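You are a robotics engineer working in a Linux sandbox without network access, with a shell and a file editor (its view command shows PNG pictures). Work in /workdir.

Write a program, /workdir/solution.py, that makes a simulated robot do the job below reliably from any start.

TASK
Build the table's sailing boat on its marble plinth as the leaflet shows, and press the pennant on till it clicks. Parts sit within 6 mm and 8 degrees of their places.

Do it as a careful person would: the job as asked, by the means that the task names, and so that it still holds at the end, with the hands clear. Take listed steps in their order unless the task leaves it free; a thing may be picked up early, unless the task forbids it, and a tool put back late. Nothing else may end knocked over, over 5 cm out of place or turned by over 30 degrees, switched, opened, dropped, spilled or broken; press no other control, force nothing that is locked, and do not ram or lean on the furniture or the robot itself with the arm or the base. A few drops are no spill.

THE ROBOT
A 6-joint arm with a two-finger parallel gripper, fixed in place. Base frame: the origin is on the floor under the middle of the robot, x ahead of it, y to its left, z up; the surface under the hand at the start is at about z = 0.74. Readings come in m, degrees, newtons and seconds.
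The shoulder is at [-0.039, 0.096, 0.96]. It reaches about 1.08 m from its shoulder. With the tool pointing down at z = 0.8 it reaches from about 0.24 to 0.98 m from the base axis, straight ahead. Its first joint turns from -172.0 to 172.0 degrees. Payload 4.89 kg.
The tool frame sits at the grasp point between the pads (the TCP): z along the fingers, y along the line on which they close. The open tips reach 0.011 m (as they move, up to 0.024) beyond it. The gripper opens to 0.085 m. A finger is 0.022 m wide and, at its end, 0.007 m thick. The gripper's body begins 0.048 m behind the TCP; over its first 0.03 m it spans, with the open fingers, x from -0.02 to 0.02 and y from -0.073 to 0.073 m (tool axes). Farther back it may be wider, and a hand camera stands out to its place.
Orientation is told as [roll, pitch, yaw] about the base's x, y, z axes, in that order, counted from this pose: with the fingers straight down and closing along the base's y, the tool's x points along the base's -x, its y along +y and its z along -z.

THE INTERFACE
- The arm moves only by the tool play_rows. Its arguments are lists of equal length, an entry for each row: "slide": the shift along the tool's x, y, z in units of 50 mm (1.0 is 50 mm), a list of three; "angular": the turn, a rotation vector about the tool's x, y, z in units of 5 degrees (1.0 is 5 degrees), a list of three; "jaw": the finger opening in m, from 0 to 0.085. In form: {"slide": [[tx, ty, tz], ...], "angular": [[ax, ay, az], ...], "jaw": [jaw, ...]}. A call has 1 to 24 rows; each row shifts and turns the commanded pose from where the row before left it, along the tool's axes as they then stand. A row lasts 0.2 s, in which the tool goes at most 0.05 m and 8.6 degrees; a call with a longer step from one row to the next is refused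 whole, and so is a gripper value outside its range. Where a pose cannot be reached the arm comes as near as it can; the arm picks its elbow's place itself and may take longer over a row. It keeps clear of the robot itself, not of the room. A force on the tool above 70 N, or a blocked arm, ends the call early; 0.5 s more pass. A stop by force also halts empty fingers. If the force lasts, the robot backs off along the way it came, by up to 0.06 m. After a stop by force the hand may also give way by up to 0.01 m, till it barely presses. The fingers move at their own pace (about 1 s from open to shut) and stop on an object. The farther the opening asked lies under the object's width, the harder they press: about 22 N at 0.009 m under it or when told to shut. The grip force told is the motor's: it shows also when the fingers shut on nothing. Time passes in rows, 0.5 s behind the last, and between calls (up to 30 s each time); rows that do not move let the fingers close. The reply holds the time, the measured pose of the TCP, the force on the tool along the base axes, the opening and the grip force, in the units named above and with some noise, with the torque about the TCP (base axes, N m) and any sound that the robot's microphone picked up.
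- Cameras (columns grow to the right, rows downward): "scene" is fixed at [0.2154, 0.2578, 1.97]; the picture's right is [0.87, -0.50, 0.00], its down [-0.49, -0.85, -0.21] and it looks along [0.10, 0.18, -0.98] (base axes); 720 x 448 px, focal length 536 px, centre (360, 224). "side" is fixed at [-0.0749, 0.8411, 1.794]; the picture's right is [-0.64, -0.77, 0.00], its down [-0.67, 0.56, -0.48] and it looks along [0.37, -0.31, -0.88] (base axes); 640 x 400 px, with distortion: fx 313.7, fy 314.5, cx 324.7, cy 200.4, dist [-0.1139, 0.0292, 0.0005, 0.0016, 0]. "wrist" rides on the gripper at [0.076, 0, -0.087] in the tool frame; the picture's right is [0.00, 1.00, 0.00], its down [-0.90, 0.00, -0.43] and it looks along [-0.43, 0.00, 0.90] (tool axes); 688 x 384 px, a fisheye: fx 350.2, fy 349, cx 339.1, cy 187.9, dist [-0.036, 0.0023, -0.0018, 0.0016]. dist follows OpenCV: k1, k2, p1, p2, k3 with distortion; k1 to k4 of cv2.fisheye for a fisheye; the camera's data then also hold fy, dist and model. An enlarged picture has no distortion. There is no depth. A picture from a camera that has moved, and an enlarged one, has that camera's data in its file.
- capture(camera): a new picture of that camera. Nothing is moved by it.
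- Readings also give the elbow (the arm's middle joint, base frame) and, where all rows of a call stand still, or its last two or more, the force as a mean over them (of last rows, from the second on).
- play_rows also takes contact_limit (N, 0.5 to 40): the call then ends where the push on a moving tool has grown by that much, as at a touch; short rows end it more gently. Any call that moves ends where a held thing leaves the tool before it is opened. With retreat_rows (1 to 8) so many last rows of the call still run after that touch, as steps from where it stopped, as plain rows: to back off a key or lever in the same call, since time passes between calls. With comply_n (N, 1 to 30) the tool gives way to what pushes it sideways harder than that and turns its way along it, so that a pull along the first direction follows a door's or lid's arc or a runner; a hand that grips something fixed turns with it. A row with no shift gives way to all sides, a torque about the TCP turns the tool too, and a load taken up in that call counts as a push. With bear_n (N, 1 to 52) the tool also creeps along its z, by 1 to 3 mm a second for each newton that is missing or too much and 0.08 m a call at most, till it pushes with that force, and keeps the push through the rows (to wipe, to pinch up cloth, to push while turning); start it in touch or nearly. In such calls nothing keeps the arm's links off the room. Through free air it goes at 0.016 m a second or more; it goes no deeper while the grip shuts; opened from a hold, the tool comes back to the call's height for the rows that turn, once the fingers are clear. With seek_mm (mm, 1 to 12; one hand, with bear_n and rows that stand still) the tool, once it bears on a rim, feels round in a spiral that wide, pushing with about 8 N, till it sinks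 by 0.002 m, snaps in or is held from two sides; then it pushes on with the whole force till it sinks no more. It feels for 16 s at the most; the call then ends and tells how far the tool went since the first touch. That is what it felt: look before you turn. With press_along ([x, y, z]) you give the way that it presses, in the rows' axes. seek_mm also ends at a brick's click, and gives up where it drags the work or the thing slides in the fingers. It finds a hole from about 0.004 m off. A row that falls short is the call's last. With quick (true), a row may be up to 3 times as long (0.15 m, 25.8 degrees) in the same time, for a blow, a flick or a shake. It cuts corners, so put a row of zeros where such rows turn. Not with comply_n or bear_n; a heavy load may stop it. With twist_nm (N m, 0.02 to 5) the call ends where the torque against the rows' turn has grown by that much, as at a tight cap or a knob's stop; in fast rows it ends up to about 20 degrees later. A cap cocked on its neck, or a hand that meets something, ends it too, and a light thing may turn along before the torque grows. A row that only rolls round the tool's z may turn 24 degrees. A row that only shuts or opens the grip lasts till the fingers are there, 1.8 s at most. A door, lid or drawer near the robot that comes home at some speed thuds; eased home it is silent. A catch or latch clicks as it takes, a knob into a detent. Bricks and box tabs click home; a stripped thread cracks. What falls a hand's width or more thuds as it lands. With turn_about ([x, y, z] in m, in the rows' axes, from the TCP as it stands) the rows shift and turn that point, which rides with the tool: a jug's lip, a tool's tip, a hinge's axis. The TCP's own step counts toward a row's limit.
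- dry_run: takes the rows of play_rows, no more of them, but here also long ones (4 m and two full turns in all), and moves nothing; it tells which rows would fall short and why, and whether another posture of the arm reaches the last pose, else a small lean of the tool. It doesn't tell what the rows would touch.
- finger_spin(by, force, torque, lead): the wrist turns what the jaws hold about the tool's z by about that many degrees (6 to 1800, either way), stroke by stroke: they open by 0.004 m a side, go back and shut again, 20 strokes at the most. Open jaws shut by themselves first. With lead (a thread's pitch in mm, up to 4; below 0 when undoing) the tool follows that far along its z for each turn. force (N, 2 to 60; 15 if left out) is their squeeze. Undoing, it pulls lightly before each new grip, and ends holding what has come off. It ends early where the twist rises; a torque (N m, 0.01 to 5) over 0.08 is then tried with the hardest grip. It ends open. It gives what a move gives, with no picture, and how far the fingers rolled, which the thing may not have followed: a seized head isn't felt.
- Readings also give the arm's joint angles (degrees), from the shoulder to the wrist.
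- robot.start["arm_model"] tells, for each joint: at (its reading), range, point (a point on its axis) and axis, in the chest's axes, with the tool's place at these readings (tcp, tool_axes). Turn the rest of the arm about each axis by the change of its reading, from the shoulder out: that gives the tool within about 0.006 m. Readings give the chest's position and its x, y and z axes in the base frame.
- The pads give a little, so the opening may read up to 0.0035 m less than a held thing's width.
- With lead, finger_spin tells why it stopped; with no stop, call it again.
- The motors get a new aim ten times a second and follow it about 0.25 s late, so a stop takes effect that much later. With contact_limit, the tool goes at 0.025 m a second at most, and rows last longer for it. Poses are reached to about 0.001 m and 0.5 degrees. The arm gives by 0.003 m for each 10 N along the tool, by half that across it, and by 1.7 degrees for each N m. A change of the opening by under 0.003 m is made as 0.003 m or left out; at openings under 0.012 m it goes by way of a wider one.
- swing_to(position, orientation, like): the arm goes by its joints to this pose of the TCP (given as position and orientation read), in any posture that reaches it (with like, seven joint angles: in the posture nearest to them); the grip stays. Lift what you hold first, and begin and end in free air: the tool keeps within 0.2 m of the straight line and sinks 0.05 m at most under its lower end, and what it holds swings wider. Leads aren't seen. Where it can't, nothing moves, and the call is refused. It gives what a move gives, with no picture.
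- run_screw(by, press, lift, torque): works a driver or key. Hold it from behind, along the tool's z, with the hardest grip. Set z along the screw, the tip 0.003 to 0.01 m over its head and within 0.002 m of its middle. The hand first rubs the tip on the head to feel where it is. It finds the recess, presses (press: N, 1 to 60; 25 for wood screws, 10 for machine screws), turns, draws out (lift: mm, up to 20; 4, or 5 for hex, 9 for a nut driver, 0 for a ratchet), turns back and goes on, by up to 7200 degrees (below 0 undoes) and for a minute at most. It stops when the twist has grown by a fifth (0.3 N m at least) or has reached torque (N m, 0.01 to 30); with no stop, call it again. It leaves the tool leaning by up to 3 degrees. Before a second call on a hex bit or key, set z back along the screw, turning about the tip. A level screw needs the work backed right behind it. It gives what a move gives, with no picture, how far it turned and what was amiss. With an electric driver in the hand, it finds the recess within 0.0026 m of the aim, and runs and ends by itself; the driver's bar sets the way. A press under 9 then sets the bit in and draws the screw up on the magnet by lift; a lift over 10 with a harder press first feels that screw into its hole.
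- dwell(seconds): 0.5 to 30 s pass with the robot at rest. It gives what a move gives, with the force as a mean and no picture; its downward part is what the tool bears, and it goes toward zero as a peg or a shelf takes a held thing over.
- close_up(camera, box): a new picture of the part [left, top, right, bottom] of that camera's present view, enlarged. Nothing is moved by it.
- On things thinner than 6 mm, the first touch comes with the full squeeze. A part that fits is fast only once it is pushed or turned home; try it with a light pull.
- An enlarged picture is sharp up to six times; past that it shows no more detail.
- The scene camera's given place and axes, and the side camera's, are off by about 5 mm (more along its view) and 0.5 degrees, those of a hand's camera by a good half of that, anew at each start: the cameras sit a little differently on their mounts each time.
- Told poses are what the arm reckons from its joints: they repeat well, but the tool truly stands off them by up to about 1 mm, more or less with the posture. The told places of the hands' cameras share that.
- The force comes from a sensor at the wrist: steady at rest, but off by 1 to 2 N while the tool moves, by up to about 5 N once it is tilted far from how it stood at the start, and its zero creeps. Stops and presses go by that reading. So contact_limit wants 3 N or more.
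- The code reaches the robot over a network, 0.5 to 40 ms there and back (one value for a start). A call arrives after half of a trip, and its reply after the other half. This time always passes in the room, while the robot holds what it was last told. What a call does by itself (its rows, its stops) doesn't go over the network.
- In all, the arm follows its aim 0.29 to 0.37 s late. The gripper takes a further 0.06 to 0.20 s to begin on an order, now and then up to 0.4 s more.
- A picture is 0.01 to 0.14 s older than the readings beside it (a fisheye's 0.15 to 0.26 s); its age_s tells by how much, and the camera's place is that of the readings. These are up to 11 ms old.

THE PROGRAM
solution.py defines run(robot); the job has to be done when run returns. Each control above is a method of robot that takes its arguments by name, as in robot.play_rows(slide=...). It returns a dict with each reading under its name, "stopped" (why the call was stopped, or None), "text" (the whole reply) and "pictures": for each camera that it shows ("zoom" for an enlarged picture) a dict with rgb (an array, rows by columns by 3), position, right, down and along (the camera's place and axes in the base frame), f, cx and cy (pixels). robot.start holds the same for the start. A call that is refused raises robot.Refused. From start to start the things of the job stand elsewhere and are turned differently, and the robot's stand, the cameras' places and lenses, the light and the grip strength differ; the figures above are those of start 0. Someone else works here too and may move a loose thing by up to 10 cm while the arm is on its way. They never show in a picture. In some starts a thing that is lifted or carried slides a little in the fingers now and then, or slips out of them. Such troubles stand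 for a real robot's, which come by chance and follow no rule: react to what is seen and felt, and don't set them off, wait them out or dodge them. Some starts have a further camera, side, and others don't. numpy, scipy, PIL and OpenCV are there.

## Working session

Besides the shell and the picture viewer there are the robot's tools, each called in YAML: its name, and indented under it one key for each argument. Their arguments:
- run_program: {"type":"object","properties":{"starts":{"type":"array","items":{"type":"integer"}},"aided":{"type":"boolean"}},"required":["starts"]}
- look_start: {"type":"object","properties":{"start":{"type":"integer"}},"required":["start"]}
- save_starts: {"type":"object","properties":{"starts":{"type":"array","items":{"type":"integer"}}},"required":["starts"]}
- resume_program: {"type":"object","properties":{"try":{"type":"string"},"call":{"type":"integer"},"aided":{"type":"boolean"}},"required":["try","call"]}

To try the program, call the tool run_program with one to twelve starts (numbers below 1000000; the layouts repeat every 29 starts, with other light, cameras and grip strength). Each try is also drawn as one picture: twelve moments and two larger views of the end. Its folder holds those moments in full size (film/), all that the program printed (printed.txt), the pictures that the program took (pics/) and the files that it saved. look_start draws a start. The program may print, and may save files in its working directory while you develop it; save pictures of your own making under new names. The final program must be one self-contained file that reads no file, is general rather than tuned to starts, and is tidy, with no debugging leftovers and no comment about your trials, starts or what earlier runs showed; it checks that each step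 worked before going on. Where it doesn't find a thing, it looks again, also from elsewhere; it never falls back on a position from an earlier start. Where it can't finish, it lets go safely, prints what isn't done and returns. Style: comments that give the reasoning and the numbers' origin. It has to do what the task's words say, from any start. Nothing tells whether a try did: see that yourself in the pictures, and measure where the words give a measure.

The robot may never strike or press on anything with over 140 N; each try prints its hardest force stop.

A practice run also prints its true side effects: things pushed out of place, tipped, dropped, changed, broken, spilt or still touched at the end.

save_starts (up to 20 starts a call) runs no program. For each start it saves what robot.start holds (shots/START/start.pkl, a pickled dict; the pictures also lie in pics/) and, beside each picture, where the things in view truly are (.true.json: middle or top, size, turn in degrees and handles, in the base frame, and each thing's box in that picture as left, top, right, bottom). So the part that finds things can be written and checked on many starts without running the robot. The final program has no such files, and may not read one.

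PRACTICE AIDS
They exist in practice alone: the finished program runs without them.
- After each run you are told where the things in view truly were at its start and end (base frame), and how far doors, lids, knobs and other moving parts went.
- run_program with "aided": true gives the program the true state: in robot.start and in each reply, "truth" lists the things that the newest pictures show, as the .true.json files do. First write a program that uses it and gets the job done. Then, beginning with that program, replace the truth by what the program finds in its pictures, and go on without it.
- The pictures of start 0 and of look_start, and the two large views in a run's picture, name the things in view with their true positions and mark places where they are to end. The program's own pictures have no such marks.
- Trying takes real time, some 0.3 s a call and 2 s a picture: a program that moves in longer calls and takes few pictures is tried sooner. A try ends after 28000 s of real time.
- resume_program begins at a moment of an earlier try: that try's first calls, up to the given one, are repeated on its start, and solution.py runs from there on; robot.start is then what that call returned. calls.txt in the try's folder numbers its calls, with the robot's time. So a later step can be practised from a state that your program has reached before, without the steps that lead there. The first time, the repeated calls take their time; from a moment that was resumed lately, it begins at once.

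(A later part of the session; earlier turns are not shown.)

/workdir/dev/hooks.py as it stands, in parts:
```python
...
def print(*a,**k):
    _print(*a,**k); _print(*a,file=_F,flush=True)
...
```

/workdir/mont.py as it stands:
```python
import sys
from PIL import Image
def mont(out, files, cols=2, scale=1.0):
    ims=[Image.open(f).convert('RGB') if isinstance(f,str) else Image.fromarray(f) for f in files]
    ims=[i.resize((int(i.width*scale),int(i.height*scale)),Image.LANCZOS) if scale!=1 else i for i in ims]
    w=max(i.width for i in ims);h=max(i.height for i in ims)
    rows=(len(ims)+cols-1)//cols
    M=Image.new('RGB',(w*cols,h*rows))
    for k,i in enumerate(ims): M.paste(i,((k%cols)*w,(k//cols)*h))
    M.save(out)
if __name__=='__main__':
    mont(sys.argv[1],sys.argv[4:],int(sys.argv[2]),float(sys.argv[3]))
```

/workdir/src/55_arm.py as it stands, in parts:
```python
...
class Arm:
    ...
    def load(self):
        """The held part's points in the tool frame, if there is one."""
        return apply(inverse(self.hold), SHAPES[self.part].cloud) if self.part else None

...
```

run_program:
  starts: [17,29,30,32,33,35,36,37,39,40,41,42]
  aided: true

```text
start 17: the program ran to its end; ended at 796 s after 487 calls; force stops 0; side effects: none; picture: runs/028_start17/film.png
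truly, at the start (base frame, m): boat hull middle [0.715, 0.504, 0.771], turned 147.0 degrees; blue cabin middle [0.733, 0.128, 0.75], turned 90.0 degrees; red lifebuoy middle [0.14, 0.95, 0.745], turned -60.0 degrees; steering wheel middle [0.215, 0.864, 0.748], turned 82.0 degrees; boat rudder middle [0.82, 0.238, 0.746], turned -40.0 degrees; blue mizzen sail middle [0.261, 0.628, 0.816], turned -14.0 degrees; orange jib sail middle [0.657, 0.297, 0.83], turned -71.0 degrees; white main sail middle [0.259, 0.701, 0.846], turned -14.0 degrees; red pennant middle [0.602, 0.241, 0.781], turned -71.0 degrees; marble plinth middle [0.463, 0.534, 0.763], turned -45.0 degrees; sail block middle [0.242, 0.669, 0.755], turned -14.0 degrees; fittings block middle [0.621, 0.293, 0.76], turned -71.0 degrees
truly, at the end (base frame, m): boat hull middle [0.47, 0.527, 0.801], turned -45.0 degrees; blue cabin middle [0.465, 0.532, 0.826], turned -45.0 degrees; red lifebuoy middle [0.519, 0.476, 0.822], turned -45.0 degrees; steering wheel middle [0.42, 0.577, 0.825], turned -45.0 degrees; boat rudder middle [0.354, 0.643, 0.81], turned -45.0 degrees; blue mizzen sail middle [0.377, 0.62, 0.861], turned -45.0 degrees; orange jib sail middle [0.527, 0.47, 0.876], turned -45.0 degrees; white main sail middle [0.446, 0.552, 0.892], turned -45.0 degrees; red pennant middle [0.465, 0.534, 0.991], turned -46.0 degrees
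The boat is built, and its pennant has clicked.

start 29: the program ran to its end; ended at 759 s after 475 calls; force stops 0; side effects: none; picture: runs/028_start29/film.png
truly, at the start (base frame, m): boat hull middle [0.327, 0.724, 0.771], turned 126.0 degrees; blue cabin middle [0.787, 0.045, 0.75], turned -19.0 degrees; red lifebuoy middle [0.023, 0.821, 0.745], turned -62.0 degrees; steering wheel middle [0.055, 0.67, 0.748], turned 14.0 degrees; boat rudder middle [0.67, 0.378, 0.746], turned -53.0 degrees; blue mizzen sail middle [0.242, 0.52, 0.816], turned -34.0 degrees; orange jib sail middle [0.656, 0.205, 0.83], turned -33.0 degrees; white main sail middle [0.265, 0.589, 0.846], turned -34.0 degrees; red pennant middle [0.647, 0.128, 0.781], turned -33.0 degrees; fittings block middle [0.63, 0.181, 0.76], turned -33.0 degrees; marble plinth middle [0.428, 0.428, 0.763], turned -45.0 degrees
truly, at the end (base frame, m): boat hull middle [0.435, 0.421, 0.801], turned -45.0 degrees; blue cabin middle [0.43, 0.426, 0.826], turned -45.0 degrees; red lifebuoy middle [0.483, 0.372, 0.822], turned -46.0 degrees; steering wheel middle [0.385, 0.472, 0.825], turned -45.0 degrees; boat rudder middle [0.319, 0.538, 0.81], turned -45.0 degrees; blue mizzen sail middle [0.342, 0.514, 0.861], turned -45.0 degrees; orange jib sail middle [0.491, 0.364, 0.876], turned -45.0 degrees; white main sail middle [0.411, 0.446, 0.892], turned -45.0 degrees; red pennant middle [0.43, 0.429, 0.991], turned -47.0 degrees; fittings block middle [0.629, 0.18, 0.76], turned -33.0 degrees
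Trying again, as the main sail was not as it had been seen.
The boat is built, and its pennant has clicked.

start 30: the program ran to its end; ended at 1052 s after 624 calls; force stops 0; side effects: none; picture: runs/028_start30/film.png
truly, at the start (base frame, m): boat hull middle [0.595, 0.483, 0.771], turned -43.0 degrees; blue cabin middle [0.818, 0.195, 0.75], turned -177.0 degrees; red lifebuoy middle [0.307, 0.844, 0.745], turned 47.0 degrees; steering wheel middle [0.354, 0.399, 0.748], turned 8.0 degrees; boat rudder middle [0.636, 0.54, 0.746], turned -39.0 degrees; blue mizzen sail middle [0.359, 0.635, 0.816], turned -32.0 degrees; orange jib sail middle [0.666, 0.212, 0.83], turned -53.0 degrees; white main sail middle [0.379, 0.706, 0.846], turned -32.0 degrees; red pennant middle [0.63, 0.143, 0.781], turned -53.0 degrees; sail block middle [0.353, 0.681, 0.755], turned -32.0 degrees
truly, at the end (base frame, m): boat hull middle [0.506, 0.42, 0.801], turned -45.0 degrees; blue cabin middle [0.501, 0.426, 0.826], turned -45.0 degrees; red lifebuoy middle [0.554, 0.372, 0.822], turned 135.0 degrees; steering wheel middle [0.456, 0.471, 0.825], turned -46.0 degrees; boat rudder middle [0.391, 0.537, 0.81], turned -45.0 degrees; blue mizzen sail middle [0.414, 0.514, 0.861], turned -45.0 degrees; orange jib sail middle [0.563, 0.363, 0.876], turned -45.0 degrees; white main sail middle [0.481, 0.445, 0.892], turned -45.0 degrees; red pennant middle [0.499, 0.426, 0.991], turned -46.0 degrees
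Trying again, as the lifebuoy needs another hold.
Trying again, as the grip failed at the wheel.
The boat is built, and its pennant has clicked.

start 32: the program ran to its end; ended at 1118 s after 665 calls; force stops 0; side effects: none; picture: runs/028_start32/film.png
truly, at the start (base frame, m): boat hull middle [0.371, 0.826, 0.771], turned 24.0 degrees; blue cabin middle [0.803, 0.624, 0.75], turned -55.0 degrees; red lifebuoy middle [0.043, 0.718, 0.745], turned -152.0 degrees; steering wheel middle [0.174, 0.539, 0.771], turned 67.0 degrees; boat rudder middle [0.441, 0.551, 0.746], turned -42.0 degrees; blue mizzen sail middle [0.111, 0.512, 0.816], turned 1.0 degrees; orange jib sail middle [0.636, 0.614, 0.83], turned -1.0 degrees; white main sail middle [0.09, 0.582, 0.846], turned 1.0 degrees; red pennant middle [0.669, 0.543, 0.781], turned -1.0 degrees; sail block middle [0.081, 0.547, 0.755], turned 1.0 degrees
truly, at the end (base frame, m): boat hull middle [0.36, 0.655, 0.801], turned 0.0 degrees; blue cabin middle [0.353, 0.655, 0.826], turned 0.0 degrees; red lifebuoy middle [0.428, 0.654, 0.822], turned -89.0 degrees; steering wheel middle [0.289, 0.654, 0.825], turned 0.0 degrees; boat rudder middle [0.196, 0.654, 0.81], turned 0.0 degrees; blue mizzen sail middle [0.228, 0.654, 0.861], turned 0.0 degrees; orange jib sail middle [0.441, 0.654, 0.876], turned 0.0 degrees; white main sail middle [0.325, 0.655, 0.892], turned 0.0 degrees; red pennant middle [0.351, 0.655, 0.991], turned 0.0 degrees
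Trying again, as the rudder has slipped out of the fingers.
Trying again, as the rudder has slipped out of the fingers.
Trying again, as the rudder has slipped out of the fingers.
Trying again, as no hold reached the rudder where it lay.
Trying again, as no hold reached the rudder where it lay.
Trying again, as no hold reached the rudder where it lay.
The boat is built, and its pennant has clicked.

start 33: the program ran to its end; ended at 709 s after 447 calls; force stops 0; side effects: none; picture: runs/028_start33/film.png
truly, at the start (base frame, m): boat hull middle [0.464, 0.728, 0.771], turned -55.0 degrees; blue cabin middle [0.865, 0.27, 0.75], turned -171.0 degrees; red lifebuoy middle [0.06, 0.758, 0.745], turned -61.0 degrees; steering wheel middle [0.343, 0.504, 0.748], turned 60.0 degrees; boat rudder middle [0.748, 0.149, 0.746], turned 147.0 degrees; blue mizzen sail middle [0.221, 0.542, 0.816], turned -43.0 degrees; orange jib sail middle [0.689, 0.358, 0.83], turned -49.0 degrees; white main sail middle [0.254, 0.607, 0.846], turned -43.0 degrees; red pennant middle [0.659, 0.287, 0.781], turned -49.0 degrees; marble plinth middle [0.463, 0.534, 0.763], turned -45.0 degrees; fittings block middle [0.657, 0.342, 0.76], turned -49.0 degrees; sail block middle [0.223, 0.588, 0.755], turned -43.0 degrees
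truly, at the end (base frame, m): boat hull middle [0.47, 0.527, 0.801], turned -45.0 degrees; blue cabin middle [0.465, 0.531, 0.826], turned -45.0 degrees; red lifebuoy middle [0.518, 0.478, 0.822], turned 135.0 degrees; steering wheel middle [0.421, 0.577, 0.825], turned -45.0 degrees; boat rudder middle [0.355, 0.643, 0.81], turned -45.0 degrees; blue mizzen sail middle [0.378, 0.62, 0.861], turned -45.0 degrees; orange jib sail middle [0.527, 0.469, 0.876], turned -45.0 degrees; white main sail middle [0.446, 0.552, 0.892], turned -45.0 degrees; red pennant middle [0.465, 0.534, 0.991], turned -49.0 degrees
The boat is built, and its pennant has clicked.

start 35: the program ran to its end; ended at 986 s after 603 calls; force stops 0; side effects: none; picture: runs/028_start35/film.png
truly, at the start (base frame, m): boat hull middle [0.805, -0.164, 0.771], turned 91.0 degrees; blue cabin middle [0.489, -0.467, 0.75], turned -62.0 degrees; red lifebuoy middle [0.73, 0.065, 0.745], turned 98.0 degrees; steering wheel middle [0.714, -0.207, 0.748], turned -179.0 degrees; boat rudder middle [0.743, -0.477, 0.746], turned 20.0 degrees; blue mizzen sail middle [0.556, -0.032, 0.816], turned -76.0 degrees; orange jib sail middle [0.64, -0.625, 0.83], turned -92.0 degrees; white main sail middle [0.619, 0.004, 0.846], turned -76.0 degrees; red pennant middle [0.569, -0.656, 0.781], turned -92.0 degrees; sail block middle [0.583, 0.004, 0.755], turned -76.0 degrees
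truly, at the end (base frame, m): boat hull middle [0.605, -0.31, 0.801], turned -90.0 degrees; blue cabin middle [0.606, -0.303, 0.826], turned -89.0 degrees; red lifebuoy middle [0.606, -0.379, 0.822], turned -179.0 degrees; steering wheel middle [0.605, -0.239, 0.825], turned -89.0 degrees; boat rudder middle [0.604, -0.146, 0.81], turned -90.0 degrees; blue mizzen sail middle [0.605, -0.179, 0.861], turned -90.0 degrees; orange jib sail middle [0.183, -0.154, 0.048], turned -112.0 degrees; white main sail middle [0.619, 0.004, 0.846], turned -76.0 degrees; red pennant middle [0.568, -0.656, 0.781], turned -93.0 degrees
Trying again, as the hull was not as it had been seen.
Trying again, as the wheel has slipped out of the fingers.
Trying again, as the jib needs another hold.
Not done, as the jib is nowhere to be seen. Not in place: jib, main sail, pennant.

start 36: the program ran to its end; ended at 696 s after 424 calls; force stops 0; side effects: none; picture: runs/028_start36/film.png
truly, at the start (base frame, m): boat hull middle [0.519, 0.674, 0.771], turned -23.0 degrees; blue cabin middle [0.503, 0.257, 0.75], turned 99.0 degrees; red lifebuoy middle [0.396, 0.844, 0.745], turned 16.0 degrees; steering wheel middle [0.291, 0.537, 0.748], turned -138.0 degrees; boat rudder middle [0.684, 0.435, 0.746], turned -147.0 degrees; blue mizzen sail middle [0.24, 0.659, 0.816], turned -44.0 degrees; orange jib sail middle [0.674, 0.319, 0.83], turned -43.0 degrees; white main sail middle [0.273, 0.724, 0.846], turned -44.0 degrees; red pennant middle [0.651, 0.245, 0.781], turned -43.0 degrees; marble plinth middle [0.463, 0.463, 0.763], turned -45.0 degrees; fittings block middle [0.644, 0.3, 0.76], turned -43.0 degrees
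truly, at the end (base frame, m): boat hull middle [0.47, 0.456, 0.801], turned -45.0 degrees; blue cabin middle [0.465, 0.461, 0.826], turned -45.0 degrees; red lifebuoy middle [0.52, 0.407, 0.822], turned -44.0 degrees; steering wheel middle [0.42, 0.505, 0.825], turned -45.0 degrees; boat rudder middle [0.354, 0.572, 0.81], turned -45.0 degrees; blue mizzen sail middle [0.377, 0.549, 0.861], turned -45.0 degrees; orange jib sail middle [0.528, 0.4, 0.876], turned -45.0 degrees; white main sail middle [0.445, 0.48, 0.892], turned -45.0 degrees; red pennant middle [0.464, 0.461, 0.991], turned -45.0 degrees
The boat is built, and its pennant has clicked.

start 37: the program ran to its end; ended at 718 s after 450 calls; force stops 0; side effects: none; picture: runs/028_start37/film.png
truly, at the start (base frame, m): boat hull middle [0.458, 0.696, 0.771], turned -34.0 degrees; blue cabin middle [0.605, 0.484, 0.75], turned 27.0 degrees; red lifebuoy middle [0.293, 0.699, 0.745], turned -166.0 degrees; steering wheel middle [-0.053, 0.832, 0.748], turned 115.0 degrees; boat rudder middle [0.219, 0.467, 0.746], turned 4.0 degrees; blue mizzen sail middle [0.093, 0.641, 0.816], turned -14.0 degrees; orange jib sail middle [0.607, 0.286, 0.83], turned -59.0 degrees; white main sail middle [0.09, 0.714, 0.846], turned -14.0 degrees; red pennant middle [0.565, 0.22, 0.781], turned -59.0 degrees; sail block middle [0.072, 0.682, 0.755], turned -14.0 degrees
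truly, at the end (base frame, m): boat hull middle [0.364, 0.491, 0.801], turned -45.0 degrees; blue cabin middle [0.359, 0.496, 0.826], turned -45.0 degrees; red lifebuoy middle [0.414, 0.441, 0.822], turned -45.0 degrees; steering wheel middle [0.314, 0.541, 0.825], turned -45.0 degrees; boat rudder middle [0.248, 0.607, 0.81], turned -45.0 degrees; blue mizzen sail middle [0.271, 0.584, 0.861], turned -45.0 degrees; orange jib sail middle [0.421, 0.434, 0.876], turned -45.0 degrees; white main sail middle [0.34, 0.516, 0.892], turned -45.0 degrees; red pennant middle [0.359, 0.498, 0.991], turned -45.0 degrees
The boat is built, and its pennant has clicked.

start 39: the program ran to its end; ended at 768 s after 481 calls; force stops 0; side effects: none; picture: runs/028_start39/film.png
truly, at the start (base frame, m): boat hull middle [0.524, 0.6, 0.771], turned -34.0 degrees; blue cabin middle [0.718, 0.371, 0.75], turned -40.0 degrees; red lifebuoy middle [0.182, 0.46, 0.745], turned 142.0 degrees; steering wheel middle [0.365, 0.774, 0.748], turned 179.0 degrees; boat rudder middle [0.368, 0.334, 0.746], turned -159.0 degrees; blue mizzen sail middle [0.243, 0.632, 0.816], turned -45.0 degrees; orange jib sail middle [0.589, 0.185, 0.83], turned -81.0 degrees; white main sail middle [0.278, 0.695, 0.846], turned -45.0 degrees; red pennant middle [0.525, 0.14, 0.781], turned -81.0 degrees; fittings block middle [0.553, 0.188, 0.76], turned -81.0 degrees
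truly, at the end (base frame, m): boat hull middle [0.47, 0.456, 0.801], turned -45.0 degrees; blue cabin middle [0.465, 0.461, 0.826], turned -45.0 degrees; red lifebuoy middle [0.52, 0.406, 0.822], turned -135.0 degrees; steering wheel middle [0.42, 0.505, 0.825], turned -45.0 degrees; boat rudder middle [0.354, 0.572, 0.81], turned -45.0 degrees; blue mizzen sail middle [0.377, 0.549, 0.861], turned -45.0 degrees; orange jib sail middle [0.528, 0.399, 0.876], turned -45.0 degrees; white main sail middle [0.446, 0.48, 0.892], turned -45.0 degrees; red pennant middle [0.464, 0.462, 0.991], turned -45.0 degrees
The boat is built, and its pennant has clicked.

start 40: the program ran to its end; ended at 664 s after 426 calls; force stops 0; side effects: none; picture: runs/028_start40/film.png
truly, at the start (base frame, m): boat hull middle [0.272, 0.76, 0.771], turned 4.0 degrees; blue cabin middle [0.772, 0.579, 0.75], turned -73.0 degrees; red lifebuoy middle [0.073, 0.641, 0.745], turned 155.0 degrees; steering wheel middle [0.062, 0.817, 0.748], turned 64.0 degrees; boat rudder middle [0.435, 0.69, 0.761], turned -7.0 degrees; blue mizzen sail middle [-0.038, 0.563, 0.816], turned 18.0 degrees; orange jib sail middle [0.589, 0.635, 0.83], turned -5.0 degrees; white main sail middle [-0.079, 0.623, 0.846], turned 18.0 degrees; red pennant middle [0.617, 0.562, 0.781], turned -5.0 degrees; sail block middle [-0.077, 0.587, 0.755], turned 18.0 degrees; marble plinth middle [0.25, 0.655, 0.763], turned 0.0 degrees
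truly, at the end (base frame, m): boat hull middle [0.26, 0.655, 0.801], turned 0.0 degrees; blue cabin middle [0.253, 0.655, 0.826], turned 0.0 degrees; red lifebuoy middle [0.331, 0.655, 0.822], turned 1.0 degrees; steering wheel middle [0.189, 0.655, 0.825], turned 1.0 degrees; boat rudder middle [0.096, 0.654, 0.81], turned 0.0 degrees; blue mizzen sail middle [0.128, 0.654, 0.861], turned 0.0 degrees; orange jib sail middle [0.34, 0.654, 0.876], turned 0.0 degrees; white main sail middle [0.225, 0.655, 0.892], turned 0.0 degrees; red pennant middle [0.251, 0.655, 0.991], turned 0.0 degrees; sail block middle [-0.077, 0.587, 0.755], turned 18.0 degrees
The boat is built, and its pennant has clicked.

start 41: the program ran to its end; ended at 754 s after 465 calls; force stops 0; side effects: none; picture: runs/028_start41/film.png
truly, at the start (base frame, m): boat hull middle [0.666, 0.569, 0.771], turned 142.0 degrees; blue cabin middle [0.875, -0.001, 0.75], turned 39.0 degrees; red lifebuoy middle [0.322, 0.781, 0.745], turned 133.0 degrees; steering wheel middle [0.39, 0.717, 0.748], turned -1.0 degrees; boat rudder middle [0.621, 0.217, 0.761], turned 130.0 degrees; blue mizzen sail middle [0.328, 0.508, 0.816], turned -54.0 degrees; orange jib sail middle [0.832, 0.323, 0.83], turned -15.0 degrees; white main sail middle [0.373, 0.566, 0.846], turned -54.0 degrees; red pennant middle [0.846, 0.246, 0.781], turned -15.0 degrees; sail block middle [0.339, 0.553, 0.755], turned -54.0 degrees; marble plinth middle [0.569, 0.428, 0.763], turned -45.0 degrees
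truly, at the end (base frame, m): boat hull middle [0.576, 0.421, 0.801], turned -45.0 degrees; blue cabin middle [0.571, 0.426, 0.826], turned -45.0 degrees; red lifebuoy middle [0.626, 0.371, 0.822], turned -45.0 degrees; steering wheel middle [0.526, 0.47, 0.825], turned -45.0 degrees; boat rudder middle [0.46, 0.537, 0.81], turned -45.0 degrees; blue mizzen sail middle [0.484, 0.514, 0.861], turned -45.0 degrees; orange jib sail middle [0.633, 0.363, 0.876], turned -45.0 degrees; white main sail middle [0.552, 0.445, 0.892], turned -45.0 degrees; red pennant middle [0.57, 0.426, 0.991], turned -45.0 degrees
Trying again, as the cabin was not as it had been seen.
The boat is built, and its pennant has clicked.

start 42: the program ran to its end; ended at 792 s after 499 calls; force stops 0; side effects: none; picture: runs/028_start42/film.png
truly, at the start (base frame, m): boat hull middle [0.591, 0.212, 0.771], turned 87.0 degrees; blue cabin middle [0.542, -0.244, 0.75], turned 168.0 degrees; red lifebuoy middle [0.801, 0.338, 0.745], turned 53.0 degrees; steering wheel middle [0.797, 0.566, 0.748], turned 14.0 degrees; boat rudder middle [0.871, 0.08, 0.746], turned -16.0 degrees; blue mizzen sail middle [0.603, 0.468, 0.816], turned -81.0 degrees; orange jib sail middle [0.694, -0.114, 0.83], turned -84.0 degrees; white main sail middle [0.669, 0.499, 0.846], turned -81.0 degrees; red pennant middle [0.628, -0.155, 0.781], turned -84.0 degrees; fittings block middle [0.659, -0.109, 0.76], turned -84.0 degrees
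truly, at the end (base frame, m): boat hull middle [0.705, 0.19, 0.801], turned -90.0 degrees; blue cabin middle [0.705, 0.197, 0.826], turned -89.0 degrees; red lifebuoy middle [0.705, 0.121, 0.822], turned 1.0 degrees; steering wheel middle [0.704, 0.261, 0.825], turned -90.0 degrees; boat rudder middle [0.704, 0.354, 0.81], turned -90.0 degrees; blue mizzen sail middle [0.704, 0.321, 0.861], turned -90.0 degrees; orange jib sail middle [0.705, 0.109, 0.876], turned -90.0 degrees; white main sail middle [0.705, 0.225, 0.892], turned -90.0 degrees; red pennant middle [0.705, 0.199, 0.991], turned -90.0 degrees
The boat is built, and its pennant has clicked.
```

```bash
cd /workdir; grep -an "build jib" runs/028_start35/log.txt; awk '/build jib/{f=1} f' runs/028_start35/log.txt | cut -c1-220 | head -120
```

```text
483:[437   730] build jib
[437   730] build jib
[437   730]  refresh
[438   730]  presence asse 0.45/0.1, asse 0.56/1.0, asse 0.53/1.0
[438   730]  pick jib
[438   730]   route
[438   730]   route -> hull w 0.008 tcp [ 1.56  0.   30.84] z [-0.17  0.   -0.98] 0.3s
[441   736]   fit#142 jib q=0.90 d=0.01 moved [0.07 0.14 0.11] [-1.02  0.86  0.33] err [ 0.03 -0.69 -0.13]
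Trying again, as the jib needs another hold.
[441   736]  refresh
[442   736]  presence asse 0.46/1.0, asse 0.27/1.0, asse 0.62/0.2
[442   736]  pick jib
[442   736]   route
[442   736]   route -> hull w 0.008 tcp [ 7.    0.   41.98] z [ 0.  0. -1.] 0.1s
[445   739]   fit#143 jib q=0.88 d=0.00 moved [ 0.13  0.3  -0.09] [0.13 0.06 0.59] err [-0.11 -0.88 -0.18]
[445   739]   grasp 0.008
[447   742]    . 8 5 [ 638.5 -661.8  823.7] F [-0.6, -0.5, 0.5] w 0.0199 
[448   744]    . 7 5 [ 638.5 -662.2  812.3] F [-0.5, -0.1, 0.7] w 0.0199 
[450   746]    feel [-0.82 -0.15  0.77] [ 638.5 -662.1  812.4] 0.0199
[453   750]   feel [-0.9  -0.19 -0.03] [ 638.9 -661.9  820. ] 0.0082
[455   753]   feel [-0.78 -0.1  -0.16] [ 638.4 -662.3  854.3] 0.0082
[455   753]  take_aim 0.35
[458   756]   fit#144 jib q=0.44 d=0.38 moved [ 0.35 -0.05 -0.12] [ 0.11 -0.35 -0.14] err [-0.1  -0.89 -0.65]
[458   756]   fit#145 jib q=0.44 d=0.38 moved [ 0.35 -0.05 -0.12] [ 0.11 -0.35 -0.14] err [-0.1  -0.89 -0.65]
[458   756]  take_aim -> False
[458   756]  study
[462   763]   fit#146 jib q=0.55 d=0.62 moved [-0.44  0.14 -0.18] [ 0.14 -1.    0.24] err [-0.65 -0.02  0.02]
[462   763]   fit#147 jib q=0.55 d=0.62 moved [-0.44  0.14 -0.18] [ 0.14 -1.    0.24] err [-0.65 -0.02  0.02]
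[462   763]   fit#148 jib q=0.37 d=0.93 moved [-0.1   0.16  0.37] [ 0.08 -0.83  0.31] err [-3.38 -5.78 -3.7 ]
[462   763]   fit#149 jib q=0.53 d=0.67 moved [5.79 0.05 2.32] [ 0.02 -0.98  0.37] err [-2.38  0.48 -0.2 ]
[462   763]   fit#150 jib q=0.06 d=0.91 moved [ 0.21 -0.23  2.04] [-0.22 -0.7   0.55] err [ 6.8  -5.03 -0.16]
[462   763]   fit#151 jib q=0.54 d=0.62 moved [ 3.82  0.14 -0.95] [ 0.13 -9.    0.27] err [-0.67 -0.04  0.03]
[462   763]   fit#152 jib q=0.55 d=0.62 moved [2.36 0.13 5.93] [ 0.09 -8.99  0.26] err [-1.51 -0.52 -0.5 ]
[462   763]   fit#153 jib q=0.17 d=0.90 moved [ 3.45 -0.28  0.89] [-0.4  -4.31  0.75] err [-2.92  2.3   0.69]
[462   763]   fit#154 jib q=0.13 d=0.85 moved [-2.11  0.16  0.65] [ 0.25 -1.09  0.2 ] err [10.02 -3.29  1.55]
[462   763]   fit#155 jib q=0.56 d=0.62 moved [-4.57  0.14  1.14] [0.15 7.   0.23] err [-0.66 -0.01  0.01]
[462   763]   fit#156 jib q=0.37 d=0.93 moved [-4.4   0.13  2.01] [0.2  7.13 0.57] err [-3.59 -5.49 -3.32]
[462   763]   fit#157 jib q=0.52 d=0.67 moved [1.83 0.04 3.07] [0.04 7.02 0.4 ] err [-2.4   0.77 -0.03]
[462   763]   fit#158 jib q=0.08 d=0.94 moved [-1.01 -0.4   0.09] [-0.47  0.26  0.73] err [ 0.25 -8.1  -3.6 ]
[462   763]   fit#159 jib q=0.09 d=0.94 moved [ 4.25 -0.13 -0.66] [-0.07 -3.01 -1.25] err [14.2  -0.39  3.27]
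[462   763]   fit#160 jib q=0.09 d=0.88 moved [ 3.01 -0.11  1.03] [-0.15 -2.51 -2.58] err [11.79 -4.45 -0.36]
[462   763]   fit#161 jib q=0.08 d=0.90 moved [ 0.35  0.51 -1.27] [ 0.36 -0.07 -1.19] err [6.07 2.55 2.25]
[462   763]   fit#162 jib q=0.10 d=0.92 moved [1.03 0.56 0.34] [ 1.34  0.24 -2.  ] err [21.67 -5.42  3.44]
[462   763]   fit#163 jib q=0.04 d=0.95 moved [ 0.07 -0.31  0.06] [-0.48 -0.08  0.51] err [-11.14  -5.79  -5.97]
[462   763]   fit#164 jib q=0.04 d=0.95 moved [-4.86  0.41  0.92] [0.6  3.46 0.03] err [-15.39  -9.39  -8.78]
[462   763]   fit#165 jib q=0.08 d=0.95 moved [-1.    0.23  0.76] [ 0.22  2.03 -0.06] err [-17.98  -2.78  -6.54]
[462   763]   fit#166 jib q=0.05 d=0.96 moved [ 0.65 -0.35  0.44] [-0.42 -0.49  0.26] err [ -5.35 -11.92  -7.38]
[462   763]   fit#167 jib q=0.00 d=0.95 moved [ 2.57 -0.19 -0.13] [-0.26 -1.6   0.37] err [25.54 -1.36  6.88]
[462   763]   fit#168 jib q=0.07 d=0.89 moved [ 3.52  0.58 -0.23] [ 0.87 -2.42 -1.14] err [21.78 -7.48  2.31]
[462   763]   fit#169 jib q=0.02 d=0.94 moved [-0.34 -0.    0.02] [-0.09  0.1  -0.39] err [17.7   1.86  5.78]
[462   763]   fit#170 jib q=0.02 d=0.93 moved [0.36 0.27 0.02] [ 0.55 -0.67 -0.61] err [31.1  -6.32  5.9 ]
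[462   763]   fit#171 jib q=0.01 d=0.97 moved [ 0.55 -0.61  0.33] [-0.88 -0.04  0.44] err [-18.06 -12.25 -11.38]
[462   763]   fit#172 jib q=0.01 d=0.97 moved [-0.05 -0.43  0.38] [-0.43  0.05  0.07] err [-22.05 -18.19 -15.38]
[462   763]   fit#173 jib q=0.02 d=0.96 moved [-1.23 -0.16  0.25] [-0.44  0.91 -0.32] err [-26.98  -9.96 -13.23]
[462   763]   fit#174 jib q=0.04 d=0.95 moved [ 0.3  -0.12 -0.01] [-0.34 -0.24 -0.39] err [-12.75 -18.74 -13.48]
[462   763]   fit#175 jib q=0.02 d=0.89 moved [0.06 0.02 0.02] [ 0.03 -0.02 -0.26] err [42.99 -8.05  8.31]
[462   763]   fit#176 jib q=0.00 d=0.94 moved [-0.22 -0.03 -0.06] [-0.03  0.1  -0.17] err [ 39.47 -13.92   4.4 ]
[462   763]   fit#177 jib q=0.04 d=0.91 moved [-0.56  0.16 -0.39] [ 0.19  0.13 -0.2 ] err [34.36 -5.91  6.97]
[462   763]   fit#178 jib q=0.05 d=0.89 moved [ 0.78 -0.05  0.33] [-0.14 -0.08  0.2 ] err [ 48.94 -14.93   6.74]
[462   763]   fit#179 jib q=0.02 d=0.97 moved [-0.04 -0.98  0.64] [-1.44 -0.03  0.54] err [-26.08 -26.52 -21.02]
[462   763]   fit#180 jib q=0.02 d=0.97 moved [-0.96 -0.66  0.68] [-0.05  1.46  1.86] err [-29.76 -32.4  -22.96]
[462   763]   fit#181 jib q=0.02 d=0.97 moved [ 0.17 -0.67 -0.22] [-1.28  0.26  0.47] err [-33.48 -25.11 -22.67]
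[462   763]   fit#182 jib q=0.04 d=0.96 moved [-0.41 -1.09  0.5 ] [-1.13  0.04 -0.17] err [-20.66 -32.98 -22.6 ]
[462   763]  study -> False
[462   763]  lay_down
[466   785]   . 24 3.5 [ 391.8 -223.5  827.6] F [-0.7, -0.2, 0.8] w 0.0082 
[467   788]   . 24 3.5 [ 391.1 -223.9  803.8] F [-0.7, -0.3, 0.6] w 0.0082 stopped in row 14: the force on the tool changed by as much as was asked; the commanded pose now lies on the row's line, as far along as the tool
[468   790]   . 1  [ 391.1 -223.9  803.8] F [-0.7, -0.1, 0.8] w 0.085 mean force: [-0.83, -0.2, 0.78] heard: thud, thud
[469   792]   identify jib
[472   794]    fit#183 jib q=0.00 d=0.98 moved [0. 0. 0.] [0. 0. 0.] err [154.42 -80.78 695.36]
[472   794]    presence jib -0.92/0.9
[472   794]    fit#184 jib q=0.00 d=0.98 moved [0. 0. 0.] [0. 0. 0.] err [192.25 -16.73 695.34]
[472   794]    presence jib -0.93/0.9
[472   794]    fit#185 jib q=0.00 d=0.99 moved [ 0.14 -0.    0.05] [-0.   -0.17 -0.  ] err [154.4  -80.73 695.36]
[472   794]    presence jib -0.90/1.0
[472   794]    fit#186 jib q=0.00 d=0.99 moved [0. 0. 0.] [0. 0. 0.] err [192.25 -16.73 695.34]
[472   794]    presence jib -0.94/0.9
[472   794]    fit#187 jib q=0.00 d=0.98 moved [0. 0. 0.] [0. 0. 0.] err [209.85 -28.68 695.34]
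[472   794]   presence jib -0.94/0.9
[472   794]   identify -> False
[472   794]  find jib
[475   799]   fit#188 jib q=0.01 d=0.89 moved [ 0.2  -0.01 -0.7 ] [-0.01 -0.43 -0.  ] err [403.83 156.82 725.37]
[475   799]   fit#189 jib q=0.01 d=0.88 moved [0.59 0.02 0.16] [ 0.01 -0.2   0.  ] err [403.07 168.16 725.35]
[475   799]   fit#190 jib q=0.04 d=0.85 moved [0.17 0.   1.94] [-0.02  0.83  0.  ] err [412.46 178.01 725.35]
[475   799]   presence jib -0.16/1.0, jib -0.19/1.0, jib -0.20/1.0
[475   799]   identify jib
[479   809]    fit#191 jib q=0.00 d=0.97 moved [0.04 0.01 0.22] [ 0.01 -0.23 -0.  ] err [432.68 109.74 725.34]
[479   809]    presence jib -0.59/0.9
[479   809]    fit#192 jib q=0.01 d=0.97 moved [-3.54 -0.1  -1.96] [-0.06  2.38  0.  ] err [378.92 199.05 725.34]
[479   809]    presence jib -0.60/0.9
[479   809]    fit#193 jib q=0.02 d=0.96 moved [ 0.16 -0.01 -0.07] [0.03 0.99 0.  ] err [378.43 196.52 725.36]
[479   809]    presence jib -0.59/0.9
[479   809]    fit#194 jib q=0.02 d=0.96 moved [-0.58  0.03 -2.12] [0.01 0.29 0.01] err [408.52 116.62 725.37]
[479   809]    presence jib -0.63/1.0
[479   809]    fit#195 jib q=0.02 d=0.96 moved [-1.72  0.04  1.84] [-0.01 -0.2  -0.  ] err [384.93 198.33 725.36]
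[479   809]   presence jib -0.62/1.0
[479   809]   identify -> False
[479   809]   identify jib
[482   812]    fit#196 jib q=0.03 d=0.93 moved [2.43 0.08 1.35] [ 0.08 -2.49 -0.01] err [427.76 136.2  725.34]
[482   812]    presence jib -0.52/0.9
[482   812]    fit#197 jib q=0.02 d=0.95 moved [1.   0.04 1.07] [ 0.   -0.07 -0.01] err [441.91 131.23 725.33]
[482   812]    presence jib -0.57/0.9
[482   812]    fit#198 jib q=0.02 d=0.94 moved [-1.93  0.06 -1.98] [0.11 3.42 0.01] err [431.29 133.57 725.36]
[482   812]    presence jib -0.57/0.9
[482   812]    fit#199 jib q=0.02 d=0.93 moved [ 3.61 -0.11  1.15] [-0.07 -2.13  0.01] err [442.64 132.22 725.35]
[482   812]    presence jib -0.54/1.0
[482   812]    fit#200 jib q=0.02 d=0.95 moved [-0.35  0.   -0.29] [-0.01 -0.34 -0.  ] err [437.12 132.69 725.36]
[482   812]   presence jib -0.55/0.9
[482   812]   identify -> False
[485   818]   fit#201 jib q=0.35 d=0.55 moved [2.9  0.08 0.24] [ 0.15 -5.69 -0.  ] err [ 401.75 -460.27  725.05]
[485   818]   fit#202 jib q=0.14 d=0.76 moved [-5.18  0.14 -4.63] [ 0.01  0.29 -0.  ] err [ 404.72 -450.31  725.07]
[485   818]   fit#203 jib q=0.09 d=0.82 moved [-4.37 -0.12 -3.09] [ 0.03 -0.98 -0.  ] err [ 404.95 -449.81  725.05]
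[485   818]   presence jib -0.16/1.0, jib -0.15/1.0, jib -0.14/1.0
[485   818]   identify jib
[486   824]    aim off [2.06 0.33] [-58.   43.9  62.5 106.7  89.8  32.1]
[488   825]    fit#204 jib q=0.00 d=0.97 moved [0.67 0.02 1.03] [ 0.05 -1.61  0.01] err [ 402.22 -466.02  725.04]
[488   825]    presence jib -0.46/1.0
[488   825]    fit#205 jib q=0.02 d=0.96 moved [-1.02  0.01  1.32] [-0.02  0.09 -0.02] err [ 429.02 -471.52  725.07]
[488   825]    presence jib -0.49/1.0
[488   825]    fit#206 jib q=0.01 d=0.97 moved [1.31 0.03 0.52] [ 0.06 -2.23  0.  ] err [ 415.86 -475.97  725.04]
[488   825]    presence jib -0.48/1.0
```

```bash
cd /workdir; python mont.py /tmp/m.png 1 1.0 runs/028_start35/f144_jib.jpg runs/028_start35/f146_jib.jpg; ls runs/028_start35/film; python -c "
import pickle,numpy as np
p=pickle.load(open('runs/028_start35/state_mizzen.pkl','rb')); print(np.round(p[1],2))"
```

```text
00_0s.png
01_66s.png
02_103s.png
03_173s.png
04_251s.png
05_323s.png
06_463s.png
07_562s.png
08_661s.png
09_736s.png
10_818s.png
11_986s.png
[[ 1.14 -0.95]
 [ 1.11 -0.95]
 [ 1.03 -0.95]
 [ 0.89 -0.95]
 [ 0.53 -0.95]
 [ 0.48 -0.95]
 [ 0.46 -0.95]
 [ 0.3  -0.61]
 [ 0.27 -0.32]
 [ 0.27 -0.29]
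 [ 0.27 -0.26]
 [ 0.27 -0.16]
 [ 0.28  0.25]
 [ 0.28  0.33]
 [ 0.28  0.33]
 [ 0.29  0.34]
 [ 0.46  0.34]
 [ 0.48  0.34]
 [ 0.98  0.34]
 [ 1.03  0.34]
 [ 1.03  0.34]
 [ 1.17  0.04]
 [ 1.17 -0.93]
 [ 1.16 -0.95]]
```

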